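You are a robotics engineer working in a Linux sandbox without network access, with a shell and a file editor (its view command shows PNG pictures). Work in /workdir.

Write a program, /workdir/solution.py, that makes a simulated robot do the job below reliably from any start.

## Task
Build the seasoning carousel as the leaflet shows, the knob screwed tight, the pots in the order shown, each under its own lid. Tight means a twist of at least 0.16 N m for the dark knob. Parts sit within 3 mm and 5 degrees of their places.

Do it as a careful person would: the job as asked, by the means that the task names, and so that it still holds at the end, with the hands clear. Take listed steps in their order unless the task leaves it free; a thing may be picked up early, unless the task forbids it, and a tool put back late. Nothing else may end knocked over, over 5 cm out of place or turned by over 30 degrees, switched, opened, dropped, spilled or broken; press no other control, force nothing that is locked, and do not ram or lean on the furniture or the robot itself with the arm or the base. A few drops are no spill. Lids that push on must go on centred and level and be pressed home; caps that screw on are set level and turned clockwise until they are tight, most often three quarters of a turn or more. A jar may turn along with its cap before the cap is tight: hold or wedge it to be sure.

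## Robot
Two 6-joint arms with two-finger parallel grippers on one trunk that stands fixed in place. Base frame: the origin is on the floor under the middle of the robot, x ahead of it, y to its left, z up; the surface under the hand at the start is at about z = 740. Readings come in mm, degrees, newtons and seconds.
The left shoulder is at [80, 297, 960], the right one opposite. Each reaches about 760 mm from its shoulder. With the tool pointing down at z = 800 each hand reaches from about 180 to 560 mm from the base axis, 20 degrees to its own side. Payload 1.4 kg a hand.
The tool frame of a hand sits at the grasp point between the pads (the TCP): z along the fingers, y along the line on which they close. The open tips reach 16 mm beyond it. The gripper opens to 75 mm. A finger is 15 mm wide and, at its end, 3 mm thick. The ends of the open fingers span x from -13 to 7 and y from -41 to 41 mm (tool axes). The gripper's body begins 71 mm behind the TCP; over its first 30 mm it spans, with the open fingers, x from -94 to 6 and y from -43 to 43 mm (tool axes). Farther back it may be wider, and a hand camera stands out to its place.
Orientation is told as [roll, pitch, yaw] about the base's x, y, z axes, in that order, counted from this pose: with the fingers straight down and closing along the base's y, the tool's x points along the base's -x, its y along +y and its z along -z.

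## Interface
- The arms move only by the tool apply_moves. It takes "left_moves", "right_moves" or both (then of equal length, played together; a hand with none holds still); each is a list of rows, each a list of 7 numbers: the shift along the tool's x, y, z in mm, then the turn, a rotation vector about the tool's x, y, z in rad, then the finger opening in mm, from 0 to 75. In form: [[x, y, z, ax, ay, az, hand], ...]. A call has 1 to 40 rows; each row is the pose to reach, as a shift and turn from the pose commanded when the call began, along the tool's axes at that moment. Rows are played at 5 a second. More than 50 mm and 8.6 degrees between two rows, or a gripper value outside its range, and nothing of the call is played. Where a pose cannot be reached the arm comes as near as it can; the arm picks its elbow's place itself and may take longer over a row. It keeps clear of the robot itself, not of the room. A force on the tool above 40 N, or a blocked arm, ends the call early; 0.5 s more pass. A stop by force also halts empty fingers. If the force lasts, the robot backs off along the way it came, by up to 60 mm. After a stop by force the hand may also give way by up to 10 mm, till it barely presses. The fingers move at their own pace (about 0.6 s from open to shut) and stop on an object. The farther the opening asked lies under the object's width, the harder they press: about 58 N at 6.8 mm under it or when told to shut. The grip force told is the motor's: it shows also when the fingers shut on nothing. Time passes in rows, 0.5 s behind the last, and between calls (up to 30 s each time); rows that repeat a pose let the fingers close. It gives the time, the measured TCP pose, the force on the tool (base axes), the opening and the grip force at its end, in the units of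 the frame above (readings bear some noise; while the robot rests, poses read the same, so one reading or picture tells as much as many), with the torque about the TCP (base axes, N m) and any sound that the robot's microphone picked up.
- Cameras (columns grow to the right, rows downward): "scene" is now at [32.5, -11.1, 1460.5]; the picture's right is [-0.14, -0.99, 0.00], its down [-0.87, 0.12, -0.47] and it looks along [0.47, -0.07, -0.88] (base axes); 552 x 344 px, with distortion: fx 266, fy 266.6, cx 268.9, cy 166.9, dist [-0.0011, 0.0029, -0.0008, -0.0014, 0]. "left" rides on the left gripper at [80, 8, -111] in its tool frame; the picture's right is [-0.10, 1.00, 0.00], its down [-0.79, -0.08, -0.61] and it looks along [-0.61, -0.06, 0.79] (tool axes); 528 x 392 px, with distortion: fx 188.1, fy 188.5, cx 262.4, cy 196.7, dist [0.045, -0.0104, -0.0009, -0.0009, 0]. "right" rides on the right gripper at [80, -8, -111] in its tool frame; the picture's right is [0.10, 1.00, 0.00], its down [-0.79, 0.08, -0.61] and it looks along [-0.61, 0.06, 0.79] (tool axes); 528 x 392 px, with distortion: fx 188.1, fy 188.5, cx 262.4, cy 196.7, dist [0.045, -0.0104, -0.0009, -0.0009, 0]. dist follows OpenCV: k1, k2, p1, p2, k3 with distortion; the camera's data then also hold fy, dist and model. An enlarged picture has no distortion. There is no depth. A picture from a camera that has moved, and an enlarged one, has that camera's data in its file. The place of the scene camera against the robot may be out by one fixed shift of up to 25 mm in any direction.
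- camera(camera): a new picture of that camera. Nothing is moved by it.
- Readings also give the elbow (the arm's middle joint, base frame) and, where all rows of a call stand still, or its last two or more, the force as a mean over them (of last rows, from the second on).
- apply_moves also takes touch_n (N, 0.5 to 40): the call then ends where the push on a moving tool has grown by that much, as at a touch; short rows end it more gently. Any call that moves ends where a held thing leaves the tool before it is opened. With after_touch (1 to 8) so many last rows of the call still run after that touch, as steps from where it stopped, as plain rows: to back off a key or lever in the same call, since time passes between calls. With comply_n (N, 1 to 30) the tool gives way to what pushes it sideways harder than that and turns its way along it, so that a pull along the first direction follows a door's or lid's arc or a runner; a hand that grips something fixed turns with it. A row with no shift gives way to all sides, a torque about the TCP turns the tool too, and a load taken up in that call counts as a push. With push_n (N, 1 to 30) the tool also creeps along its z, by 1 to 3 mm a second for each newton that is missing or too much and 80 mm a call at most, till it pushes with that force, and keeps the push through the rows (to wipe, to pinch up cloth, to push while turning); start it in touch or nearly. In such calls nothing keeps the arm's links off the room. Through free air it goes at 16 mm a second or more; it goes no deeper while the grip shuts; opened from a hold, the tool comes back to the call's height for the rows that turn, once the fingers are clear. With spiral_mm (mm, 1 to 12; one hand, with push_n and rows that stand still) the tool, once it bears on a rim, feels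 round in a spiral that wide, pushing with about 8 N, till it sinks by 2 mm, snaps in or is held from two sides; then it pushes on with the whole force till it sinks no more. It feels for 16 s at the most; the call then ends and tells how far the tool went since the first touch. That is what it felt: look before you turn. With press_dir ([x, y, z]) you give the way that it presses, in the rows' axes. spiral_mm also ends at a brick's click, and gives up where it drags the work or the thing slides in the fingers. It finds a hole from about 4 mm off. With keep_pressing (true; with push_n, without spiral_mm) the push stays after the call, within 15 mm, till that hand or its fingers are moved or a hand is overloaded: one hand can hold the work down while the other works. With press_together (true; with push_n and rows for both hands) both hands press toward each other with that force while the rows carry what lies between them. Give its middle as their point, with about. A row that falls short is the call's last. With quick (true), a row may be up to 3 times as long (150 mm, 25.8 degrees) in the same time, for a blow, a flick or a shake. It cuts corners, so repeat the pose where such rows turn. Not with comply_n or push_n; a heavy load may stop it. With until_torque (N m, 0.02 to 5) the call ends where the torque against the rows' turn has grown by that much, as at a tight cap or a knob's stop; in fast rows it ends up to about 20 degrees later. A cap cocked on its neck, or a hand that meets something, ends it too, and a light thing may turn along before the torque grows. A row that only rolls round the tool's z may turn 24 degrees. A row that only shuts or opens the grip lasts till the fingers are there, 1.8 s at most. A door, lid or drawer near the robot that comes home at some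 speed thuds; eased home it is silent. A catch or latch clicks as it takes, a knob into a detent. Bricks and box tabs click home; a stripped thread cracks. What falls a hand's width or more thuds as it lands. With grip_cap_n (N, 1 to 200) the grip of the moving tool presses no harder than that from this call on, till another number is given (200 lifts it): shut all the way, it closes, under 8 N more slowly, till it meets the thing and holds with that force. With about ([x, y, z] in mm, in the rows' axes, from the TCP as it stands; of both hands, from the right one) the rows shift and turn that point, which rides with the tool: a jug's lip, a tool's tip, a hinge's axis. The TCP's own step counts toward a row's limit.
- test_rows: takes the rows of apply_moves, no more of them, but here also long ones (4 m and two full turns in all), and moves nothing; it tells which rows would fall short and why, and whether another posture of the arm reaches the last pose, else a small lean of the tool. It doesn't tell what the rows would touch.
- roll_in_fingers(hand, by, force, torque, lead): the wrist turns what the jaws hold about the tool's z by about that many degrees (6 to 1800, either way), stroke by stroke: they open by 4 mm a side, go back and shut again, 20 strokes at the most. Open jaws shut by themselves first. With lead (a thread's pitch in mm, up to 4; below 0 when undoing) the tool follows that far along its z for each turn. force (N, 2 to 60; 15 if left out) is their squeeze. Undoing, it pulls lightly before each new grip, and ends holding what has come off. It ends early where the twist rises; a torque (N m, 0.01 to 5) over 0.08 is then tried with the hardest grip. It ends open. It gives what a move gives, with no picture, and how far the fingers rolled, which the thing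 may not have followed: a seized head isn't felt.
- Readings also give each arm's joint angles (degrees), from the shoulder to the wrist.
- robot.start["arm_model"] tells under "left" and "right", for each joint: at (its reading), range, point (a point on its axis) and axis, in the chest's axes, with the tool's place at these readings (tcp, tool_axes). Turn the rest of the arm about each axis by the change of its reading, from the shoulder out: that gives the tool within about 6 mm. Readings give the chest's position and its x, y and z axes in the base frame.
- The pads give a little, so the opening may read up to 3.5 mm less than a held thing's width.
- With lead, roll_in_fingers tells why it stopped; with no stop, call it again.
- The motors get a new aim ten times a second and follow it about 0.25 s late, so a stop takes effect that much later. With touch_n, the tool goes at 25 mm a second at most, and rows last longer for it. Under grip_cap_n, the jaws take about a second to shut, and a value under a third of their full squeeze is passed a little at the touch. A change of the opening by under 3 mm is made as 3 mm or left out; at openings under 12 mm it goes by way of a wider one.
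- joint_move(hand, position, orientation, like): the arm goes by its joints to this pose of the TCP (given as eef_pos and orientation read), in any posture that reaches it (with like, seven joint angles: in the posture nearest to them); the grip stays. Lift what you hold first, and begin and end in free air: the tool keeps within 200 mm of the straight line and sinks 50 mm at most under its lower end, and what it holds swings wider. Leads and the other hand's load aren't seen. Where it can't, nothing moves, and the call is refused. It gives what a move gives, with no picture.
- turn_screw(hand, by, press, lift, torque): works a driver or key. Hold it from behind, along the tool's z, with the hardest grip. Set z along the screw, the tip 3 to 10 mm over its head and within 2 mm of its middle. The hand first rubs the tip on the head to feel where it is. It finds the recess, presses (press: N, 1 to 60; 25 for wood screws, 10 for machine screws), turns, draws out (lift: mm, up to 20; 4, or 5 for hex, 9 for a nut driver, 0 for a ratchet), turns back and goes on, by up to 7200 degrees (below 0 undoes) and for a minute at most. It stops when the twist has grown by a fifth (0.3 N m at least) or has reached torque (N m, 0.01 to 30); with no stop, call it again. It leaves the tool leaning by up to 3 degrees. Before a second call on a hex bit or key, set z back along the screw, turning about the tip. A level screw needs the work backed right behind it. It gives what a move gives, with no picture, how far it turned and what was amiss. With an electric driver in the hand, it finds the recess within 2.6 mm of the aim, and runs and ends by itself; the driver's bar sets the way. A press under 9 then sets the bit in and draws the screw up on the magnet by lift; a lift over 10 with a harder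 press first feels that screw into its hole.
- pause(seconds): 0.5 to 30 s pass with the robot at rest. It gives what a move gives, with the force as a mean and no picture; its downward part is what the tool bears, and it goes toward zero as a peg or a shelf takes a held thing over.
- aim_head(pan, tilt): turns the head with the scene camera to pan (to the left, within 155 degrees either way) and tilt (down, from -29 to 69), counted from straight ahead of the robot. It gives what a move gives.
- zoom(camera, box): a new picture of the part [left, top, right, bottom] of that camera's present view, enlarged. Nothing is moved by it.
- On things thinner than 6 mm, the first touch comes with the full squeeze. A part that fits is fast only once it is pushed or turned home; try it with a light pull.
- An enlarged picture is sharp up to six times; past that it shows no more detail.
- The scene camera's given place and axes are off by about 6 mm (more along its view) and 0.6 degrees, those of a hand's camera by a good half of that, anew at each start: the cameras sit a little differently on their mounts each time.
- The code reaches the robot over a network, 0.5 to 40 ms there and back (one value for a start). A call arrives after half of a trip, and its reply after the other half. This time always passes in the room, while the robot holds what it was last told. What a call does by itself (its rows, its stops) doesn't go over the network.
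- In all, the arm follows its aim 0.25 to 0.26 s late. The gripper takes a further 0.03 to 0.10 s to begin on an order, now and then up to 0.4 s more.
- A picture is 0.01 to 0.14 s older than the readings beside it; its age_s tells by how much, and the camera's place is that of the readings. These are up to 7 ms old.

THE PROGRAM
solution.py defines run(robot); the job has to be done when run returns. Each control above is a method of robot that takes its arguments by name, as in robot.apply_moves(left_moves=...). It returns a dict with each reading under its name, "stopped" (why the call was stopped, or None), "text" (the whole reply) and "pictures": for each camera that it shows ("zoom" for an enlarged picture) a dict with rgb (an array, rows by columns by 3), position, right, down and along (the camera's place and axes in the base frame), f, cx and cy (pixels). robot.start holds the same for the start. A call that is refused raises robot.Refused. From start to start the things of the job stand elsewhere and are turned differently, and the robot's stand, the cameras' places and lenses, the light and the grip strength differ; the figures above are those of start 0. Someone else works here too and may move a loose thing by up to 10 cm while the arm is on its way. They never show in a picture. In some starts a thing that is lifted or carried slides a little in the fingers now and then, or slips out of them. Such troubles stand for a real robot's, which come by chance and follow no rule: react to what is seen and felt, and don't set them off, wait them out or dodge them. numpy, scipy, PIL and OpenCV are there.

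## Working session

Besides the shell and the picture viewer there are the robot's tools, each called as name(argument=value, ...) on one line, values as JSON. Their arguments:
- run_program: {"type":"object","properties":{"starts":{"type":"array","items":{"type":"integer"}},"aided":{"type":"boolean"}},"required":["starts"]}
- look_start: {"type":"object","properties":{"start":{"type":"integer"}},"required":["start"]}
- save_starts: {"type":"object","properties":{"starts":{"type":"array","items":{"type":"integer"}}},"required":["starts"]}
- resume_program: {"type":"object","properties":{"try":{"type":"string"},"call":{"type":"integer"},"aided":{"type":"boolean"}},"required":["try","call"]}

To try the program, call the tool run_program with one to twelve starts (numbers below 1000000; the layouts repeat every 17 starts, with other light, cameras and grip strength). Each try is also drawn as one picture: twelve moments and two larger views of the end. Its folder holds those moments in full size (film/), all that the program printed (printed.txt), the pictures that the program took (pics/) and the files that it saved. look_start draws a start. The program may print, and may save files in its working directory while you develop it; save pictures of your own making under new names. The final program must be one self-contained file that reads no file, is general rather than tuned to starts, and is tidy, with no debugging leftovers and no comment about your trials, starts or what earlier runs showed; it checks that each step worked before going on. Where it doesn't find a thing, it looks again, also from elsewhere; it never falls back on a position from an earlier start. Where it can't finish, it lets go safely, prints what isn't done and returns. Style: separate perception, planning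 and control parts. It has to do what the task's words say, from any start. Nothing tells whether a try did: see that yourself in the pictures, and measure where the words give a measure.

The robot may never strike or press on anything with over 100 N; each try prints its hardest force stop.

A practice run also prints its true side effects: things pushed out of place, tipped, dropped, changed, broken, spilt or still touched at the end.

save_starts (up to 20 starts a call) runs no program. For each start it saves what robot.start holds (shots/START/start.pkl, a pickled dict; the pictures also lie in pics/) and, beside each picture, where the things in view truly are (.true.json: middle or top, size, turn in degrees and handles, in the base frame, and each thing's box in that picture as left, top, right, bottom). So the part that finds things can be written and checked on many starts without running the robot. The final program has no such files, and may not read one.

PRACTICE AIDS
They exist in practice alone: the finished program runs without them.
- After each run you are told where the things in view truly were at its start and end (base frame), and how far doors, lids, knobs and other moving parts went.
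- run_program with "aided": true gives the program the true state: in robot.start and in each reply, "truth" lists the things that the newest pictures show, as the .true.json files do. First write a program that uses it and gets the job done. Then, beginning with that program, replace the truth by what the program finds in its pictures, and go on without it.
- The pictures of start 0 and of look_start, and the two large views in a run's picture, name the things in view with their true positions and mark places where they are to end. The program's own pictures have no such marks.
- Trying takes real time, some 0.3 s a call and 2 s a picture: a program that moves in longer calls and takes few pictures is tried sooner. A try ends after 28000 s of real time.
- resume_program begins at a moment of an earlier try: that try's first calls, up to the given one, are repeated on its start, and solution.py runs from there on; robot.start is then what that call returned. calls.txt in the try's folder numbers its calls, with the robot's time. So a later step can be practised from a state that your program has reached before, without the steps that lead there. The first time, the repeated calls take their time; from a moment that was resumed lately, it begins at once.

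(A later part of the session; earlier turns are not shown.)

```bash
cd /workdir; sed -n 320,352p src/a_geometry.py; cat src/c_find.py
```

```text
        for k, (point, axis) in enumerate(zip(self.points, self.axes)):
            step = np.zeros(joints.shape[:-1] + (4, 4))
            step[..., :3, :3] = spins(axis, joints[..., k] - self.rest[k])
            step[..., :3, 3] = point - step[..., :3, :3] @ point
            step[..., 3, 3] = 1
            motion = motion @ step
            result.append(motion)
        return np.stack(result, axis=-3)

    def forward(self, joints):
        return self.links(joints)[..., 5, :, :] @ self.tool

    def skeleton(self, joints):
        """A point on each joint's axis, and these axes."""
        links = self.links(joints)
        turns = links[..., :3, :3]
        return (turns @ self.points[..., None])[..., 0] + links[..., :3, 3], (turns @ self.axes[..., None])[..., 0]

    def jacobian(self, joints, point=(0, 0, 0)):
        """How a point of the tool shifts and turns, along the room's axes, with each joint."""
        points, axes = self.skeleton(joints)
        return np.vstack([np.cross(axes, apply(self.forward(joints), point) - points).T, axes.T])

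    def solve(self, tool):
        """Joint angles with the elbow up; for a pose out of reach the elbow comes out straight."""
        def moved(turn, vectors):
            return (turn @ vectors[..., None])[..., 0]
        axes, hub = self.axes, self.points[0]
        motion = tool @ inverse(self.tool)
        wrist = motion[..., :3, :3] @ self.wrist + motion[..., :3, 3] - hub
        yaw = angle_about(axes[0], np.cross(axes[1], UP), wrist)
        back = spins(axes[0], -yaw)
        turn, wrist = back @ motion[..., :3, :3], moved(back, wrist) + hub


def stitch(tiles):
    """One picture from enlarged pictures of a camera that hasn't moved."""
    focal = tiles[0]["f"]
    spans = np.array([[(-t["cx"], -t["cy"]), (t["rgb"].shape[1] - t["cx"], t["rgb"].shape[0] - t["cy"])]
                      for t in tiles]) * np.array([focal / t["f"] for t in tiles])[:, None, None]
    corner = np.floor(spans[:, 0].min(axis=0))
    size = tuple((spans[:, 1].max(axis=0) - corner).astype(int))
    total, weight = np.zeros(size[::-1] + (3,), np.float32), np.zeros(size[::-1], np.float32)
    for tile in tiles:
        scale = focal / tile["f"]
        warp = np.array([[scale, 0, -corner[0] - scale * tile["cx"]], [0, scale, -corner[1] - scale * tile["cy"]]])
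        rows, columns = (np.minimum(np.arange(n), np.arange(n)[::-1]) + 0.5 for n in tile["rgb"].shape[:2])
        share = cv2.warpAffine(np.outer(rows, columns).astype(np.float32), warp, size)
        total += share[..., None] * cv2.warpAffine(tile["rgb"].astype(np.float32), warp, size, flags=cv2.INTER_CUBIC,
                                                   borderMode=cv2.BORDER_REPLICATE)
        weight += share
    return {"rgb": np.clip(total / np.maximum(weight, 1e-6)[..., None], 0, 255), "f": focal, "cx": -corner[0],
            "cy": -corner[1], "blank": weight <= 0}


class Finder:
    """Looks for parts in a view, among the edges that the known things don't explain."""

    AREA = ((170, 835), (-720, 720))

    def __init__(self, view, known):
        self.view, self.palette, self.known = view, Palette(view), []
        self.field = view.edge_field().copy()
        for body in known:
            self.explain(body)

    def explain(self, body):
        self.known.append(body)
        points, _ = visible_outline(self.view, body, self.known, 1.0)
        if body.shape.radius < 30 and len(points):
            hull = cv2.convexHull(self.view.pixels(points).astype(np.int32))
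            cv2.fillConvexPoly(self.field, hull, (0, 0))
        for column, row in np.round(self.view.pixels(points)).astype(int).tolist():
            cv2.circle(self.field, (column, row), 3, (0, 0), -1)

    def rest_height(self, spots, shape):
        """The height at which a small part would lie at these spots of the table."""
        height = np.full(len(spots), TABLE)
        for body in self.known if shape.radius < 30 else ():
            if body.shape.radius > 30:
                local = apply(inverse(body.pose), spots)
                height = np.maximum(height, body.position[2] + body.shape.top(local, 0.3 * shape.radius))
        return height

    def proposals(self, shape, postures, count):
        """The likeliest poses for a shape that lies in one of some postures, best first."""
        view, eye = self.view, self.view.camera.position
        step, cell = (1.5, 36.0) if shape.radius < 30 else (4.5, 72.0)
        field = self.field if shape.radius < 30 else cv2.GaussianBlur(self.field, (0, 0), 3) * 2
        spots = np.stack(np.meshgrid(*(np.arange(*span, step) for span in self.AREA), [TABLE]), -1).reshape(-1, 3)
        size = int(2.2 * shape.radius / view.mm_per_pixel(spots.mean(axis=0))) | 1
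        busy = cv2.blur(np.linalg.norm(self.field, axis=2), (size, size))
        pixels = view.pixels(spots + UP * (shape.height / 2 + 5))
        spots, pixels = spots[view.shows(pixels)], pixels[view.shows(pixels)].astype(int)
        spots = spots[busy[pixels[:, 1], pixels[:, 0]] > 3.0 / size]
        spots[:, 2] = self.rest_height(spots, shape)
        cells = np.floor(spots[:, :2] / cell) @ (1, 1000)
        found = []
        for members in (spots[cells == label] for label in np.unique(cells)):
            middle = members.mean(axis=0)
            anchors = view.pixels(members + UP * shape.height / 2) - view.pixels(middle + UP * shape.height / 2)
            for posture in postures:
                place = shifted(posture, middle)
                points, directions = shape.outline(apply(inverse(place), eye), max(shape.radius / 5, 3.0))
                pixels = view.pixels(apply(place, points))
                tx, ty = unit(view.pixels(apply(place, points + 0.1 * directions)) - pixels).T
                seen = view.sample(field, anchors[:, None] + pixels)
                scores = np.maximum(seen[..., 0] * (ty * ty - tx * tx) - seen[..., 1] * 2 * tx * ty, -0.1).mean(axis=1)
                found.append((scores.max(), shifted(posture, members[scores.argmax()])))
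        best = []
        for score, place in sorted(found, key=lambda entry: -entry[0]):
            if len(best) < count and all(np.linalg.norm(place[:2, 3] - other[:2, 3]) > shape.radius
                                         for _, other in best):
                best.append((score, place))
        return best

    def find(self, wanted, postures):
        """Places as many as can be found of some parts of one kind, and returns these."""
        kind, shape = wanted[0].kind, wanted[0].shape
        candidates = []
        for score, place in self.proposals(shape, postures, len(wanted) + (10 if shape.radius < 30 else 0)):
            trial = Body(place, kind=kind)
            if shape.radius < 30:
                if shape.sphere and centre_on_glint(self.view, trial) < GLINT:
                    continue
                fit = Fit([self.view], [trial], {trial: resting_spread(place, 1.5)}, self.known, reaches=(3, 2, 2))
                look = self.palette.look(trial, self.known)
                if fit.agreement() < 0.55 or score < 0.3 or not (look and look.suits(kind)):
                    continue
                score, trial.colour = score + fit.agreement(), look.colour
            elif score < 0.5:
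                continue
            candidates.append((score, trial))
        found = []
        for _, trial in sorted(candidates, key=lambda entry: -entry[0]):
            for body in wanted:
                if body not in found and body.colour in (None, trial.colour):
                    body.parent, body.local = None, trial.local
                    found.append(body)
                    self.explain(body)
                    break
        return found


GLINT = 1.22  # a steel ball's glint outshines the ball by more than this


def centre_on_glint(view, ball):
    """Slides a ball under the glint of the light overhead; tells how much that outshines the ball round it."""
    middle = apply(ball.pose, UP * ball.shape.sphere)
    glint = middle + ball.shape.sphere * unit(UP + unit(view.camera.position - middle))
    steps = np.arange(-7, 7.1, 0.5)
    shifts = np.stack(np.meshgrid(steps, steps, [0.0]), -1)[:, :, 0]
    spots = glint + shifts[:, :, None] + np.vstack([(0, 0), ring(4.5, 16)]) @ view.camera.pose[:3, :2].T
    brightness = view.sample(view.image, view.pixels(spots)).sum(axis=-1) + 10
    shine = cv2.GaussianBlur(brightness[..., 0], (0, 0), 2) / np.percentile(brightness[..., 1:], 70, axis=-1)
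    shine = cv2.GaussianBlur(shine, (0, 0), 2)
    ball.local = shifted(ball.local, shifts.reshape(-1, 3)[shine.argmax()])
    return shine.max()


def resting_spread(place, sideways, turn=0.05, height=0.0):
    """The covariance, along its own axes, of a thing that can only slide and turn on what it lies on."""
    own = np.kron(np.eye(2), place[:3, :3].T)
    return own @ np.diag(np.square([sideways, sideways, height, 0, 0, turn])) @ own.T


HUES = {"red": 5.0, "yellow": 47.0, "green": 137.0, "blue": 218.0}


class Look:
    """The colours within a part's outline: hue in degrees, saturation, and brightness against the table."""

    def __init__(self, pixels):
        hue, saturation, brightness = pixels.T
        saturation = saturation * (brightness > 0.12)
        strongest = hue[np.argsort(-saturation)[:len(hue) // 8 + 1]]
        mean = np.angle(np.exp(1j * strongest * DEG).mean()) / DEG
        self.colour = min(HUES, key=lambda name: abs(wrap(HUES[name] - mean, 360)))
        self.coloured = (saturation > 0.4).mean()
        self.brightness = np.median(brightness)

    def suits(self, kind):
        return {"pot": self.brightness > 0.35 and self.coloured > 0.02,
                "lid": self.brightness > 0.35 and self.coloured > 0.5,
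                "bush": self.brightness > 0.3 and self.coloured > 0.4 and self.colour == "yellow",
                "knob": self.brightness < 0.55,
                "ball": self.coloured < 0.45}[kind]


class Palette:
    """A view's colours, with the light's cast taken out by way of the table's known tint."""

    def __init__(self, view):
        self.view = view
        spots = np.stack(np.meshgrid(np.arange(250, 800, 15), np.arange(-450, 450, 15), [TABLE]), -1)
        pixels = view.pixels(spots.reshape(-1, 3))
        table = np.median(view.sample(view.image, pixels[view.shows(pixels)]), axis=0)
        balanced = (view.image + 3) / (table + 3) * np.array([0.86, 1.0, 0.86], np.float32)
        self.hsv = cv2.cvtColor(balanced, cv2.COLOR_RGB2HSV)

    def look(self, body, others):
        points, _ = visible_outline(self.view, body, others, 2.0)
        inside = np.zeros(self.hsv.shape[:2], np.uint8)
        if len(points) > 2:
            cv2.fillConvexPoly(inside, cv2.convexHull(np.round(self.view.pixels(points)).astype(np.int32)), 1)
        inside = cv2.erode(inside, np.ones((3, 3), np.uint8)) > 0
        return Look(self.hsv[inside]) if inside.any() else None

    def blobs(self, colour, rows):
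        """Middles and radii of the patches of one colour in the picture's top rows."""
        hue, saturation, brightness = np.moveaxis(self.hsv[:rows], -1, 0)
        mask = (np.abs(wrap(hue - HUES[colour], 360)) < (20 if colour == "red" else 35)) \
            & (saturation > 0.35) & (brightness > 0.12)
        mask = cv2.morphologyEx(mask.astype(np.uint8), cv2.MORPH_CLOSE, np.ones((3, 3), np.uint8))
        _, _, stats, middles = cv2.connectedComponentsWithStats(mask)
        return [(complex(x, -y), np.sqrt(area / np.pi)) for (x, y), area in zip(middles[1:], stats[1:, 4]) if area > 40]


def read_leaflet(view):
    """The direction from the spindle to each colour's pot, as the leaflet's view from above shows it.

    There the red, green and blue pots are three corners of a square; yellow takes the fourth.
    """
    palette, names = Palette(view), ("red", "green", "blue")
    rows = int(view.pixels(np.array([850.0, 0.0, TABLE]))[1])
    best, order = 0.2, None
    for trio in itertools.product(*(palette.blobs(name, rows) for name in names)):
        spots, radii = (np.array(column) for column in zip(*trio))
        for corner in range(3):
            a, b = spots[corner - 1] - spots[corner], spots[corner - 2] - spots[corner]
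            misfit = min(abs(a - 1j * b), abs(a + 1j * b)) / (abs(a) + 1) + np.abs(radii / (abs(a) + 1) - 0.26).max()
            if misfit < best:
                rays = np.append(spots, spots[corner] + a + b) - (spots[corner] + (a + b) / 2)
                best, order = misfit, dict(zip(names + ("yellow",), np.angle(rays) - np.pi / 2))
    return order


SEAT_HEIGHTS = {"bush": 12.0, "cage": 17.0, "ball": -5.0, "platter": 32.0, "knob": 66.8, "pot": 6.0, "lid": 35.6}
THREAD = 7.7  # how far over its seat the knob rests before it is screwed down


def seat_on(parent, kind, spot=(0.0, 0.0)):
    return Body(upright((*spot, SEAT_HEIGHTS[kind] + THREAD * (kind == "knob"))), parent, kind=kind)


class World:
    """What is known of the things on the table, in a frame whose floor is the table's top.

    Its ground is the outline of all the places where things were seen to lie.
    """

    def __init__(self):
        def part(kind, name=None, colour=None):
            return Body(None, name=name or kind, kind=kind, colour=colour)
        self.platter, self.base, self.cage, self.tray = map(part, ("platter", "base", "cage", "tray"))
        self.pots = {colour: part("pot", f"{colour} pot", colour) for colour in HUES}
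        self.lids = {colour: part("lid", f"{colour} lid", colour) for colour in HUES}
        self.bush, self.knob = part("bush"), part("knob")
        self.balls = [part("ball", f"ball {k + 1}") for k in range(len(HOLES))]
        self.all = [self.platter, self.base, self.cage, self.tray, *self.pots.values(), *self.lids.values(),
                    self.bush, self.knob, *self.balls]
        self.clear()

    def clear(self):
        self.ground = np.zeros((0, 1, 2), np.float32)
        for body in self.all:
            body.parent = body.local = None

    @property
    def things(self):
        return [body for body in self.all if body.local is not None]

    @property
    def missing(self):
        return [body for body in self.all if body.local is None]

    @property
    def loose(self):
        return [body for body in self.things if body.parent is None and body is not self.base]

    def stack(self, body):
        """A body and all that rides on it."""
        return [other for other in self.things if body in other.lineage()]

    def forget(self, body):
        for other in self.stack(body):
            other.parent = other.local = None

    def free_play(self, body):
        """The spread of the cage or the platter that a body is or rides on: these spin freely on the bush."""
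        return {other: [0, 0, 0, 0, 0, 2 * DEG] for other in body.lineage()
                if other.parent is self.base and other.kind in ("cage", "platter")}

    def settle(self, view, camera_spread, sideways, reaches):
        """Sets a camera and the things that can move right by a view."""
        loose = {body: resting_spread(body.pose, sideways, 0.08) for body in self.things if body.parent is None}
        for body in (self.cage, self.platter):
            loose.update(self.free_play(body))
        return Fit([view], self.things, {view.camera: camera_spread, **loose}, reaches=reaches)

    def find_missing(self, view, camera_spread, sideways=1.0):
        finder = Finder(view, self.things)
        for kind, group in itertools.groupby(self.missing, key=lambda body: body.kind):
            shape = SHAPES[kind]
            yaws = np.arange(0, shape.period, 7.5 * DEG) if shape.period else [0.0]
            if finder.find(list(group), [upright((0, 0, 0), yaw) for yaw in yaws]) and shape.radius > 30:
                self.settle(view, camera_spread, sideways, (9, 6, 4, 3, 2))
                finder = Finder(view, self.things)
        self.settle(view, camera_spread, sideways, (3, 2, 2))
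        places = np.array([body.position[None, :2] for body in self.things], np.float32).reshape(-1, 1, 2)
        self.ground = cv2.convexHull(np.vstack([self.ground, places])) if len(places) else self.ground

    def count_balls(self, view):
        """Takes those of the cage's holes as filled that show a ball's glint."""
        spare = [ball for ball in self.balls if ball.parent is self.cage or ball.local is None]
        for ball in spare:
            self.forget(ball)
        for hole in HOLES:
            note("hole %.2f" % centre_on_glint(view, seat_on(self.cage, "ball", hole)), level=2)  # dbg
            if spare and centre_on_glint(view, seat_on(self.cage, "ball", hole)) > GLINT:
                ball = spare.pop(0)
                ball.parent, ball.local = self.cage, seat_on(self.cage, "ball", hole).local

    def track_base(self, view):
        """Finds how far the base has slid, and the cage and the platter have spun on it."""
        for attempt in range(2):
            for body in (self.cage, self.platter):
                if body.parent is self.base:
                    search_spin([view], body, self.things)
            fit = Fit([view], self.stack(self.base), {self.base: resting_spread(self.base.pose, 1.5)}, self.things, (3, 2))
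            note("base %.2f" % fit.agreement(), self.base.position, level=2)  # dbg
            if attempt or fit.agreement() > 0.7:
                return
            search_shift([view], self.base, self.things)

    def verify(self, view, camera_spread, seated):
        """Forgets the loose things, and those of some seated ones, that a view of the whole table doesn't bear out."""
        self.track_base(view)
        fit, palette = self.settle(view, camera_spread, 1.0, (12, 8, 5, 3, 2)), Palette(view)
        gone = [body for body in self.loose if fit.samples.get(body, 0) >= 10 and fit.agreement(body) < 0.45]
        note("loose", *["%s %.2f" % (body.name, fit.agreement(body)) for body in self.loose if fit.agreement(body) < 0.65])  # dbg
        for body in seated:
            if body.parent and body.kind != "ball":
                home, spread = body.local, [0.7, 0.7, 0.7, DEG, DEG, DEG]
                fit = fit_with_search(lambda: Fit([view], [body, body.parent], {body: spread}, self.things, (3, 2, 2)), self.things, body)
                look = body.shape.radius < 30 and palette.look(body, self.things)
                note("verify", body.name, fit.samples.get(body), "%.2f" % fit.agreement(body), "tilt %.1f" % (tilt_of(body.pose) / DEG), look and "%s %s %.2f %.2f" % (look.suits(body.kind), look.colour, look.coloured, look.brightness))  # dbg
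                if fit.agreement(body) < 0.45 or look and not look.suits(body.kind):
                    gone.append(body)
                elif tilt_of(body.pose) > 5 * DEG:
                    body.attach(None)
                else:
                    body.local = home
        for body in gone:
            self.forget(body)
        if self.cage.parent is self.base and self.platter.parent is not self.base:
            self.count_balls(view)
```

```bash
cd /workdir; cat src/d_model.py
```

```text
class ArmModel:
    """Where a hand truly is for given joint readings, learnt from what its camera sees.

    A Kalman filter over the joints' offsets, gains and sag under weight, the place of the
    arm's foot, a fixed error of the tool, and a last bit that holds near one posture only.
    """

    OFFSET, GAIN, SAG, FOOT, TOOL, NEAR = (slice(k, k + 6) for k in range(0, 36, 6))
    SPREAD = np.r_[[3 * DEG] * 6, [0.01] * 6, np.array([0, 0.2, 0.2, 0.5, 0.5, 0.5]) * DEG,
                   [12.0] * 3, [1 * DEG] * 3, [1.0] * 3, [0.4 * DEG] * 3, [0.8] * 3, [0.12 * DEG] * 3]
    MIDDLE = np.radians([15, 30, 85, 45, 90, 0])
    YAW_PLAY = 0.15 * DEG

    def __init__(self, kinematics):
        self.kinematics = kinematics
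        self.state, self.covariance = np.zeros(36), np.diag(self.SPREAD ** 2)
        self.last, self.load, self.looks = self.MIDDLE, 0.0, 0

    def torques(self, joints, own=1.0):
        """The weight's torque about each joint in N m, from the load and rough masses of the arm's own links."""
        points, axes = self.kinematics.skeleton(joints)
        tool = self.kinematics.forward(joints)
        shoulder, elbow, pitch, swing = (points[..., k, :] for k in (1, 2, 3, 4))
        torques = np.zeros(joints.shape)
        for centre, mass, joint in (((shoulder + elbow) / 2, 1.4 * own, 1), ((elbow + pitch) / 2, own, 2),
                                    (pitch, 0.45 * own, 2), (swing, 0.4 * own, 3),
                                    (tool[..., :3, :] @ (-44, 0, -90, 1), 0.7 * own, 5), (tool[..., :3, 3], self.load, 5)):
            about = (axes * np.cross(centre[..., None, :] - points, -UP)).sum(axis=-1)
            torques[..., :joint + 1] += mass * 9.81e-3 * about[..., :joint + 1]
        return torques

    def _bend(self, joints):
        state = self.state
        return state[self.OFFSET] + state[self.GAIN] * (joints - self.MIDDLE) + state[self.SAG] * self.torques(joints)

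    def _ends(self):
        hub = pose(self.kinematics.points[0])
        return (nudged(hub, self.state[self.FOOT]) @ inverse(hub),
                nudged(np.eye(4), self.state[self.TOOL] + self.state[self.NEAR]))

    def tool(self, joints):
        foot, tip = self._ends()
        return foot @ self.kinematics.forward(joints + self._bend(joints)) @ tip

    def skeleton(self, joints):
        return apply(self._ends()[0], self.kinematics.skeleton(joints + self._bend(joints))[0])

    def joints(self, tool):
        """The readings at which the hand truly has a pose, and how far they are from any end of travel."""
        foot, tip = self._ends()
        true = self.kinematics.solve(inverse(foot) @ tool @ inverse(tip))
        joints = true - self._bend(true - self._bend(true - self.state[self.OFFSET]))
        return joints, np.minimum(self.kinematics.slack(joints), self.kinematics.slack(true) + 2 * DEG)

    def _sensitivity(self, joints):
        """How the tool moves, along its own axes, with each of the filter's values."""
        true = joints + self._bend(joints)
        tool = self.kinematics.forward(true)
        own = np.kron(np.eye(2), tool[:3, :3].T)
        by_joint = own @ self.kinematics.jacobian(true)
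        by_foot = own @ np.block([[np.eye(3), np.cross(np.eye(3), tool[:3, 3] - self.kinematics.points[0]).T],
                                  [np.zeros((3, 3)), np.eye(3)]])
        return np.hstack([by_joint, by_joint * (joints - self.MIDDLE), by_joint * self.torques(joints), by_foot,
                          np.eye(6), np.eye(6)])

    def _fade(self, joints):
        """The filter after a move from the last look's posture, which leaves less of what held there."""
        keep = np.ones(36)
        keep[self.NEAR] = 0.9 * np.exp(-np.linalg.norm(joints - self.last) / 0.4)
        covariance = self.covariance * np.outer(keep, keep) + np.diag((1 - keep ** 2) * self.SPREAD ** 2)
        if abs(joints[0] - self.last[0]) > 0.05 * DEG:
            play = self._sensitivity(joints)[:, 0] * self.YAW_PLAY
            covariance[self.NEAR, self.NEAR] += np.outer(play, play)
        return self.state * keep, covariance

    def spread(self, joints):
        """The covariance of the tool's pose at a posture."""
        sensitivity = self._sensitivity(joints)
        return sensitivity @ self._fade(joints)[1] @ sensitivity.T

    def loosen(self):
        """Allows for a hand that is much farther from its expected place than it should be."""
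        self.covariance[self.NEAR, self.NEAR] += np.diag(np.square([5.0] * 3 + [1.2 * DEG] * 3))

    def arrive(self, joints):
        self.state, self.covariance = self._fade(joints)
        self.last = joints

    def learn(self, joints, tool, spread):
        """Takes over the tool's pose and its covariance, as fitted with this model's own as the prior."""
        sensitivity = self._sensitivity(joints)
        before = sensitivity @ self.covariance @ sensitivity.T
        gain = self.covariance @ sensitivity.T @ np.linalg.inv(before)
        for _ in range(3):
            self.state = self.state + gain @ twist_between(self.tool(joints), tool)
        self.covariance = self.covariance - gain @ (before - spread) @ gain.T
        self.looks += 1


def calibrate_mount(view, tool, opening):
    """Sets a hand camera's place against its own fingers; tells whether their edges were found."""
    fingers = [Body(pose((0, side * opening / 2, 0)), tool) for side in (-1, 1)]
    for side, finger in zip((-1, 1), fingers):
        finger.shape = Shape(lines=FINGER_EDGES * [1, side, 1])
    points, directions = (np.vstack(part) for part in zip(*(visible_outline(view, f, []) for f in fingers)))
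    eye, across = view.camera.pose, np.arange(-9, 9.1, 0.75)
    shifts = np.array(list(itertools.product(across, across, np.arange(-15, 15.1, 3))))
    motions = np.tile(np.eye(4), (len(shifts), 1, 1))
    motions[:, :3, 3] = -shifts @ eye[:3, :3].T
    before = view.camera.local
    view.camera.local = before @ pose(shifts[edge_scores(view, points, directions, motions).argmax()])
    found = Fit([view], fingers, {view.camera: [4, 4, 6] + [0.2 * DEG] * 3}, []).agreement() > 0.65
    if not found:
        view.camera.local = before
    return found


def search_turn(view, bodies, span):
    """The turn about the camera, by up to a span, that best lays the bodies' edges on the picture's."""
    points, directions = (np.vstack(part) for part in zip(*(visible_outline(view, body, [], 8.0) for body in bodies)))
    if len(points) < 30:
        return np.eye(4)
    some = np.linspace(0, len(points) - 1, 200).astype(int)
    eye, best = view.camera.pose, np.zeros(3)
    for reach, steps in ((span, np.array([0.8, 0.8, 2.0]) * DEG), (1.2 * DEG, np.array([0.3, 0.3, 0.6]) * DEG)):
        turns = best + np.array(list(itertools.product(*(np.arange(-reach, reach + 1e-6, step) for step in steps))))
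        motions = np.array([eye @ pose(axes=rotation(turn)) @ inverse(eye) for turn in turns])
        k = edge_scores(view, points[some], directions[some], motions).argmax()
        best = turns[k]
    return inverse(motions[k])


def search_motions(views, body, things, motions, sizes):
    """Moves a body, with all that it carries, by a motion that fits the pictures clearly better than those of size 1.

    Tells whether there was one.
    """
    riders, totals, count = [other for other in things if body in other.lineage()], 0.0, 0
    for view in views:
        points, directions = (np.vstack(part) for part in zip(*(visible_outline(view, one, things) for one in riders)))
        if len(points):
            some = slice(None, None, len(points) * len(motions) // 3_000_000 + 1)
            totals, count = totals + len(points) * edge_scores(view, points[some], directions[some], motions), count + len(points)
    scores = totals / max(count, 1) - 0.02 * np.sqrt(sizes)
    better = count > 12 and scores.max() > scores[sizes <= 1].max() + 0.05
    if better:
        note("searched", body.name, "%.2f %.2f" % (scores.max(), scores[sizes <= 1].max()), "%.1f" % sizes[scores.argmax()])  # dbg
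        body.local = body.local @ inverse(body.pose) @ motions[scores.argmax()] @ body.pose
    return better


def search_spin(views, body, things):
    """Finds how far the cage or the platter has spun on the bush."""
    turns = np.linspace(-0.5, 0.5, 61) * body.shape.period
    motions = np.array([turned(np.eye(4), UP * turn, body.position) for turn in turns])
    return search_motions(views, body, things, motions, np.abs(turns) / (3 * DEG))


def search_shift(views, body, things):
    """Finds how far a thing was pushed over the table."""
    steps = np.arange(-130.0, 131.0, 2.0)
    shifts = np.array(list(itertools.product(steps, steps, [0.0])))
    return search_motions(views, body, things, np.array([pose(s) for s in shifts]), np.linalg.norm(shifts, axis=1) / 3)


def search_slip(views, part, things):
    """Finds how far a held part has slid down and swung between the pads."""
    tool, size, steps = part.parent.pose, max(part.shape.radius, part.shape.height), np.arange(-14.0, 15.0)
    shifts = np.array(list(itertools.product(steps, [0.0], steps))) @ tool[:3, :3].T
    shifts = shifts[np.linalg.norm(shifts[:, :2], axis=1) < 3 - 0.4 * shifts[:, 2]]
    swings = np.zeros(1) if part.shape.sphere else steps[::2] / size
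    turns = np.array([turned(np.eye(4), swing * tool[:3, 1], apply(tool, PAD_MIDDLE)) for swing in swings])
    motions = (np.array([pose(shift) for shift in shifts])[:, None] @ turns).reshape(-1, 4, 4)
    sizes = np.hypot(np.linalg.norm(shifts, axis=1)[:, None], swings * size).ravel() / 2.5
    places = motions @ part.pose
    tips = ((apply(tool, FINGER[[0, 2]])[:, None] - places[:, :3, 3]) * places[:, :3, 2]).sum(axis=-1).min(axis=0)
    pinched = (tips < part.shape.height - 2) | (sizes <= 1)
    return search_motions(views, part, things, motions[pinched], sizes[pinched])


def search_cocking(views, part, things):
    """Finds how a pot or a lid leans that has one side up on the rim of its seat."""
    motions, sizes = [np.eye(4)], [0.0]
    for tilt, (x, y) in itertools.product(np.arange(6, 31, 4) * DEG, ring(1, 18)):
        high = np.array([x, y, 0.0])
        tilted = turned(np.eye(4), tilt * np.cross(high, UP), part.position + 7 * UP - 21 * high)
        for out, up in itertools.product(np.arange(-2, 11, 1.5), np.arange(-4.5, 3.1, 1.5)):
            motions.append(shifted(tilted, out * high + up * UP))
            sizes.append(tilt / (3 * DEG))
    return search_motions(views, part, things, np.array(motions), np.array(sizes))


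def fit_with_search(fitted, things, part):
    """Makes a fit, and tries whether a part has slipped in the fingers or sits cocked on its seat.

    That is taken only if its edges then agree clearly better.
    """
    fit = fitted()
    seated = part in fit.loose and part.parent in things
    if part not in fit.loose or part.parent is None or seated and part.kind not in ("pot", "lid"):
        return fit
    places = {body: body.local for body in fit.loose}
    part.local = fit.start[fit.loose.index(part)]
    if (search_cocking if seated else search_slip)(fit.views, part, things):
        found = part.local
        fit.undo()
        part.local = found
        other = fitted()
        note("slip", "%.0f -> %.0f of %d" % (fit.votes(part, part.parent), other.votes(part, part.parent), fit.samples.get(part, 0)), twist_between(places[part], part.local) / np.r_[1, 1, 1, DEG, DEG, DEG])  # dbg
        if other.votes(part, part.parent) > fit.votes(part, part.parent) + 6 + 0.03 * fit.samples.get(part, 0):
            return other
    for body, local in places.items():
        body.local = local
    return fit
```

```bash
cd /workdir; cat src/e_plan.py
```

```text
# =====================================================================================
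# Planning: which hand takes a part, how it holds it, and by which way it goes
# =====================================================================================

# width between the pads; height of the fingertips over the part's foot, as a rule and for a hand that leans far out;
# height over its seat at which it enters; how far off its middle may be there; and its mass in kg
Handling = collections.namedtuple("Handling", "width tip high entry tolerance mass")
HANDLING = {
    "bush": Handling(20.0, 33.0, 43.0, 73.0, 1.0, 0.12),
    "cage": Handling(32.0, 9.5, 12.0, 48.0, 0.8, 0.11),
    "ball": Handling(20.0, 2.0, 4.5, 12.0, 1.5, 0.03),
    "platter": Handling(42.0, 12.0, 17.0, 33.0, 0.8, 0.35),
    "knob": Handling(29.0, 12.0, 21.0, 11.0, 0.8, 0.04),
    "pot": Handling(45.0, 22.0, 31.0, 6.5, 0.9, 0.06),
    "lid": Handling(15.0, 16.3, 18.0, 6.5, 1.0, 0.02),
}
PLATFORM = (182.0, 470.0, 853.0)  # the front, half width and top of the space that the robot's own body takes
FLOOR = TABLE + 34  # a hand on its way stays over small things that may have been moved since they were seen
MIDDLE = np.array([380.0, 0.0, TABLE])  # both hands reach this well
FINGER_ROOM = 9.0
DIP = 9 * DEG  # a lid goes in with its far edge dipped
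SHORT = {"lid": 2.5, "knob": 1.8}  # how far short of its seat a part begins to go in: a soft arm gives way outward
AZIMUTHS = np.arange(-180, 180, 10) * DEG
LEANS = np.arange(-12, 70, 3) * DEG
AXES = np.array([[leaning(azimuth, lean) for lean in LEANS] for azimuth in AZIMUTHS])
# A ball may also be taken with the hand rolled, which lifts the camera off the table and reaches farther.
ROLLED = np.hstack([AXES[:, LEANS > 52 * DEG] @ rotation(UP * roll * DEG) for roll in (-36, -28, 28, 36)])

# A hand, the tool's axes with which it picks the part and those with which it sets it down, and where.
Move = collections.namedtuple("Move", "cost arm part pick put seat")


def grasp_poses(kind, position, axes):
    """Tool poses with given axes (any array of them) that pinch a part standing at a position.

    A hand that leans far out pinches higher and with the ends of its pads, to keep its camera off the table.
    """
    sine, slope, cosine = -axes[..., 2, 0], np.abs(axes[..., 2, 1]), -axes[..., 2, 2]
    handling, far = HANDLING[kind], np.clip((np.arcsin(np.hypot(sine, slope)) - 42 * DEG) / (12 * DEG), 0, 1)
    pinched, along = 8 - 2.5 * far, 1.5 * sine + 1.5 * far
    depth = np.minimum(16 - (pinched - (7 - along) * np.abs(sine) - slope * handling.width / 2) / cosine, 13)
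    height = handling.tip + far * (handling.high - handling.tip) + pinched
    tools = np.tile(np.eye(4), axes.shape[:-2] + (1, 1))
    tools[..., :3, :3] = axes
    tools[..., :3, 3] = (position + UP * height[..., None] - axes[..., 0] * along[..., None]
                         - axes[..., 2] * depth[..., None])
    return tools


def opening_for(kind, axes):
    """How wide the jaws open to take a part: less if they slope, as one finger then comes near the table."""
    return round(HANDLING[kind].width + 2 * FINGER_ROOM * (1 - np.abs(axes[..., 2, 1]).max()))


def placing_pose(part, seat, axes):
    """The tool pose, with axes near the given ones, at which a held part stands level on a seat."""
    tool, shape = pose(axes=axes), part.shape
    if not shape.sphere:
        tool = turned(tool, np.cross((tool @ part.local)[:3, 2], UP), np.zeros(3))
    if part.kind == "platter" and seat.parent:
        tool = turned(tool, UP * wrap(yaw_of(seat.pose) - yaw_of(tool @ part.local), shape.period), np.zeros(3))
    return shifted(tool, seat.position + UP * shape.sphere - apply(tool @ part.local, UP * shape.sphere))


def dips(seat):
    return seat.kind == "lid" and seat.parent is not None


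def entering_pose(part, seat, axes):
    """The placing pose as a part begins to go in."""
    tool = placing_pose(part, seat, axes)
    jaws = tool[:3, 1]
    if dips(seat):
        tool = shifted(turned(tool, DIP * jaws, seat.position), 3 * UP)
    return shifted(tool, SHORT.get(seat.kind, 0.0) * np.cross(UP, jaws)) if seat.parent else tool


@functools.lru_cache(maxsize=None)
def hand_cloud(hand, opening, spacing):
    """Points all over the hand, along the tool's axes."""
    pieces = hand_pieces(hand, opening)
    points = np.vstack([np.linspace(a, b, int(np.linalg.norm(a - b) / spacing) + 2)
                        for piece in pieces for a, b in itertools.combinations(piece, 2)])
    return np.vstack(pieces + [points[np.unique(np.round(points / spacing), axis=0, return_index=True)[1]]])


def clearance(hand, opening, tools, things):
    """For each tool pose, the room round the hand as a share of the room that it should have."""
    cloud = hand_cloud(hand, opening, 9.0)
    wanted = np.clip(5 + 0.07 * (16 - cloud[:, 2]), 5, 12)
    points = cloud @ tools[:, :3, :3].transpose(0, 2, 1) + tools[:, None, :3, 3]
    points[..., 2] += 5 * (cloud[:, 2] > 0)
    which, index = np.nonzero(points[..., 2] < TABLE + 115)
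    points = points[which, index]
    room = points[:, 2] - TABLE
    for body in things:
        place, reach = body.pose, max(body.shape.radius, body.shape.height) + 15
        near = np.flatnonzero((np.abs(points[:, 0] - place[0, 3]) < reach) & (np.abs(points[:, 1] - place[1, 3]) < reach))
        if len(near):
            room[near] = np.minimum(room[near], body.shape.distance(apply(inverse(place), points[near])))
    result = np.ones(len(tools))
    np.minimum.at(result, which, room / wanted[index])
    return result


def platform_lift(arm, cloud, joints, margin):
    """How far the hand must rise, at each of some postures, to keep a margin from the robot's own platform."""
    tools = arm.kinematics.forward(joints)
    x, y, z = np.moveaxis(cloud @ tools[:, :3, :3].transpose(0, 2, 1) + tools[:, None, :3, 3], -1, 0)
    over = (x < PLATFORM[0] + margin) & (np.abs(y) < PLATFORM[1] + margin)
    return np.maximum((PLATFORM[2] + margin - z) * over, 0).max(axis=1, initial=0)


def shortfall(value, wanted):
    return np.maximum(1 - value / wanted, 0) ** 2


def pose_costs(arm, kind, tools, things, rise, care):
    """How awkward each tool pose is, with a straight rise above it; infinite where it can't be had.

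    Care weighs the want of precision in an arm that is stretched out.
    """
    joints, slack = arm.model.joints(tools)
    above = tools.copy()
    above[..., 2, 3] += rise
    risen, risen_slack = arm.model.joints(above)
    slack = np.minimum(slack, risen_slack + 3 * DEG)
    able = slack > 3 * DEG
    opening, room = opening_for(kind, tools), np.zeros(able.shape)
    near = able & (tools[..., 0, 3] < PLATFORM[0] + 220)
    cramped = np.zeros(able.shape)
    for margin in (4, 10, 18):
        cramped[near] += platform_lift(arm, hand_cloud(arm.hand, opening, 14.0), joints[near], margin) > 0
    able &= cramped < 3
    room[able] = clearance(arm.hand, opening, tools[able], things)
    bend = np.minimum(arm.kinematics.bend(joints), arm.kinematics.bend(risen))
    lean = np.arcsin(-tools[..., 2, 0])
    costs = (4 * shortfall(slack, 25 * DEG) + 16 * care * shortfall(bend, 48 * DEG) + 25 * shortfall(bend, 30 * DEG)
             + 12 * shortfall(room, 1) + cramped ** 2
             + ((lean - 15 * DEG) / (45 * DEG)) ** 2 + 0.3 * (joints[..., 5] / (90 * DEG)) ** 2)
    return np.where(able & (room > 0.15), costs, np.inf)


class Planner:
    """Chooses among hands, grasps and stops on the way, for the things as they stand now."""

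    RELAY = 3.0

    def __init__(self, arms, world, things=None):
        self.arms, self.world, self.things, self.tables = arms, world, things or world.things, {}
        self.carousel = Body(world.base.pose, kind="carousel")

    def _pick_costs(self, arm, part):
        def costs_of(axes):
            return pose_costs(arm, part.kind, grasp_poses(part.kind, part.position, axes), self.things, 50.0, 0.3)
        costs = costs_of(AXES)
        if part.shape.sphere and costs.min() > self.RELAY:
            return np.hstack([AXES, ROLLED]), np.hstack([costs, costs_of(ROLLED)])
        return AXES, costs

    def _put_costs(self, arm, part, seat):
        axes, things = AXES, [body for body in self.things if body is not part] + [seat]
        if part.kind == "platter":
            axes = rotation(UP * (yaw_of(seat.pose) - yaw_of(part.pose))) @ axes
        tools = grasp_poses(part.kind, seat.position + UP * release_height(part.kind, seat), axes)
        costs = pose_costs(arm, part.kind, tools, things, 50 + entry_height(seat), 2.5 if seat.parent else 0.3)
        if dips(seat):
            steps = round(DIP / (LEANS[1] - LEANS[0]))
            costs = np.maximum(costs, np.pad(costs, ((0, 0), (steps, 0)), constant_values=np.inf)[:, :-steps])
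        return axes, costs

    def _costs(self, arm, part, spot):
        """The tool's axes and their costs, by azimuth and lean, for holding a part where it is or on a seat."""
        if (arm, spot) not in self.tables:
            self.tables[arm, spot] = self._pick_costs(arm, part) if spot is part else self._put_costs(arm, part, spot)
        return self.tables[arm, spot]

    def _direct(self, arm, part, start, seat):
        (pick_axes, pick), (put_axes, put) = self._costs(arm, part, start), self._costs(arm, part, seat)
        if part.shape.sphere:
            a, b = (np.unravel_index(costs.argmin(), costs.shape) for costs in (pick, put))
            return Move(pick[a] + put[b], arm, part, pick_axes[a], put_axes[b], seat)
        total = pick[:, None] + put[None]
        if part.kind == "platter" and seat.parent and start.parent is None:
            total[np.abs(wrap(AZIMUTHS[:, None] - AZIMUTHS, part.shape.period)) > DEG] = np.inf
        a, b, lean = np.unravel_index(total.argmin(), total.shape)
        return Move(total[a, b, lean], arm, part, pick_axes[a, lean], put_axes[b, lean], seat)

    def _best(self, part, start, seat):
        return min((self._direct(arm, part, start, seat) for arm in self.arms), key=lambda move: move.cost)

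    def _ease(self, part, spot=None):
        """The cost of the best grasp of a part, where it is or on another spot."""
        return min(self._costs(arm, part, spot or part)[1].min() for arm in self.arms)

    def free_spots(self, part, near, count):
        """Roomy places for a part where the table is known to be, near a point and apart from one another."""
        spots = np.array([(x, y, TABLE) for x in np.arange(230 + part.shape.radius, 700, 15) for y in range(-600, 601, 15)
                          if cv2.pointPolygonTest(self.world.ground, (float(x), y), False) > 0])
        room = np.min([np.linalg.norm(spots[:, :2] - body.position[:2], axis=1) - body.shape.radius
                       for body in [*self.things, self.carousel] if body is not part], axis=0) - part.shape.radius
        costs = np.where(room > 15, np.linalg.norm(spots - near, axis=1) + 3 * np.maximum(55 - room, 0), np.inf)
        chosen = []
        while len(chosen) < count and np.isfinite(costs.min()):
            spot = spots[costs.argmin()]
            chosen.append(Body(upright(spot, yaw_of(part.pose)), kind=part.kind))
            costs[np.linalg.norm(spots - spot, axis=1) < 60] = np.inf
        return chosen

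    def next_move(self, parts, seats):
        """The best move that brings one of some like parts to one of some seats, or else nearer to it."""
        best = min((self._best(part, part, seat) for part in parts for seat in seats), key=lambda move: move.cost)
        if best.cost > self.RELAY:
            part = min(parts, key=self._ease)
            for spot in self.free_spots(part, MIDDLE, 5):
                first = self._best(part, part, spot)
                cost = first.cost + min(self._best(part, spot, seat).cost for seat in seats) + self.RELAY
                if cost < best.cost:
                    best = first._replace(cost=cost)
        return best if np.isfinite(best.cost) else None

    def clearing(self, parts):
        """A move that takes one of some parts away from where the finished carousel would shut it in, if need be."""
        for part in parts:
            if np.linalg.norm(part.position - self.carousel.position) < 300:
                later = Planner(self.arms, self.world, [part, self.carousel])
                loss = later._ease(part) - Planner(self.arms, self.world, [part])._ease(part)
                note("loss", part.name, "%.1f" % loss, level=2)  # dbg
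                if loss > self.RELAY / 2:
                    moves = [self._best(part, part, spot) for spot in self.free_spots(part, MIDDLE, 8)]
                    move = min(moves, key=lambda move: move.cost + 2 * later._ease(part, move.seat), default=None)
                    if move and move.cost < later._ease(part) + 1:
                        return move
        return None

    def set_aside(self, move):
        """The move that sets a held part down on the table instead, with the grip that the hand has."""
        arm, part, moves = move.arm, move.part, []
        lean = np.abs(np.sin(LEANS) + move.put[2, 0]).argmin()
        for spot in self.free_spots(part, np.array([450.0, 200.0 * arm.side, TABLE]), 12):
            axes, costs = (table[:, lean] for table in self._costs(arm, part, spot))
            moves.append(move._replace(cost=costs.min(), put=axes[costs.argmin()], seat=spot))
        return min(moves, key=lambda option: option.cost, default=move)

    def stroke(self, part):
        """The best hand for turning a part clockwise where it stands, and the tool's axes along one stroke."""
        options = []
        for arm, count in itertools.product(self.arms, range(4, 15)):
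            axes, costs = self._costs(arm, part, part)
            worst = np.max([np.roll(costs, k, axis=0) for k in range(count + 1)], axis=0)
            first, lean = np.unravel_index(worst.argmin(), worst.shape)
            sweep = [rotation(-UP * angle) @ axes[first, lean] for angle in np.arange(10 * count + 1, step=5) * DEG]
            options.append((worst.min() + 15 / count, arm, np.array(sweep)))
        cost, arm, sweep = min(options, key=lambda option: option[0])
        return (arm, sweep) if np.isfinite(cost) else None


def entry_height(seat):
    """How far over a seat its part first meets the rim or the spindle that guides it."""
    return HANDLING[seat.kind].entry if seat.parent else 0.0


def release_height(kind, seat):
    """How far over its seat a part is let go: the fingers can't follow a ball into the cage."""
    return 11.5 if kind == "ball" and seat.parent is not None and seat.parent.kind == "cage" else 0.0


def route(arm, goal, things, side, over):
    """Tool poses from the hand's present one to a goal: up, across just clear of all things, and down.

    It keeps a margin to their sides and one over their tops, which grows where the arm is stretched and less exact.
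    It rises early and sinks late where the reach allows.
    """
    start, hub = arm.tool.pose, arm.kinematics.points[0]
    shares = np.linspace(0, 1, int(np.linalg.norm(goal[:3, 3] - start[:3, 3]) / 12) + 10)
    places = start[:3, 3] + shares[:, None] * (goal[:3, 3] - start[:3, 3])
    rays = places[:, :2] - hub[:2]
    radii, bearings = np.linalg.norm(rays, axis=1), np.arctan2(rays[:, 1], rays[:, 0])
    places[:, :2] = hub[:2] + unit(rays) * np.maximum(radii, np.interp(shares, (0, 1), np.minimum(radii[[0, -1]], 300)))[:, None]
    ends = [upright((0, 0, 0), -bearings[k]) @ pose(axes=end[:3, :3]) for k, end in ((0, start), (-1, goal))]
    tools = np.array([upright(place, bearing) @ blend(*ends, share) for place, bearing, share in zip(places, bearings, shares)])
    cloud = hand_cloud(arm.hand, 10 * np.ceil(max(arm.opening, arm.grip) / 10), 25.0)
    if arm.held:
        radius = arm.held.shape.radius
        disc = np.vstack([ring(r, int(r / 3) + 6) for r in np.arange(radius, 0, -18)])
        cloud = np.vstack([cloud, apply(arm.held.local, np.c_[disc, np.zeros(len(disc))])])
    points = (cloud @ tools[:, :3, :3].transpose(0, 2, 1) + tools[:, None, :3, 3]).reshape(-1, 3)
    ground = np.full(len(points), FLOOR)
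    for body in things:
        if body is not arm.held:
            ground = np.maximum(ground, body.summit(points, side))
    lifts = (ground + over - points[:, 2]).reshape(len(tools), -1).max(axis=1) + 0.12 * np.maximum(radii - 520, 0)
    least = places[:, 2] + np.maximum(lifts, platform_lift(arm, cloud, arm.model.joints(tools)[0], 15))
    along = np.r_[0, np.cumsum(np.linalg.norm(np.diff(places[:, :2], axis=0), axis=1) + 1.0)]
    apart = np.abs(along[:, None] - along)
    heights = (least - 1.2 * apart).max(axis=1)
    tools[:, 2, 3] = np.maximum(heights, (places[:, 2] + lifts - 0.15 * apart).max(axis=1))
    heights = np.where(arm.model.joints(tools)[1] > 2 * DEG, tools[:, 2, 3], heights)
    tools[:, 2, 3] = np.minimum(np.maximum.accumulate(heights), np.maximum.accumulate(heights[::-1])[::-1])
    return np.vstack([straight(start, tools[0]), tools, straight(tools[-1], goal)])


def straight(start, goal):
    count = int(np.linalg.norm(goal[:3, 3] - start[:3, 3]) / 8) + 2
    return np.array([blend(start, goal, share) for share in np.linspace(0, 1, count)])
```

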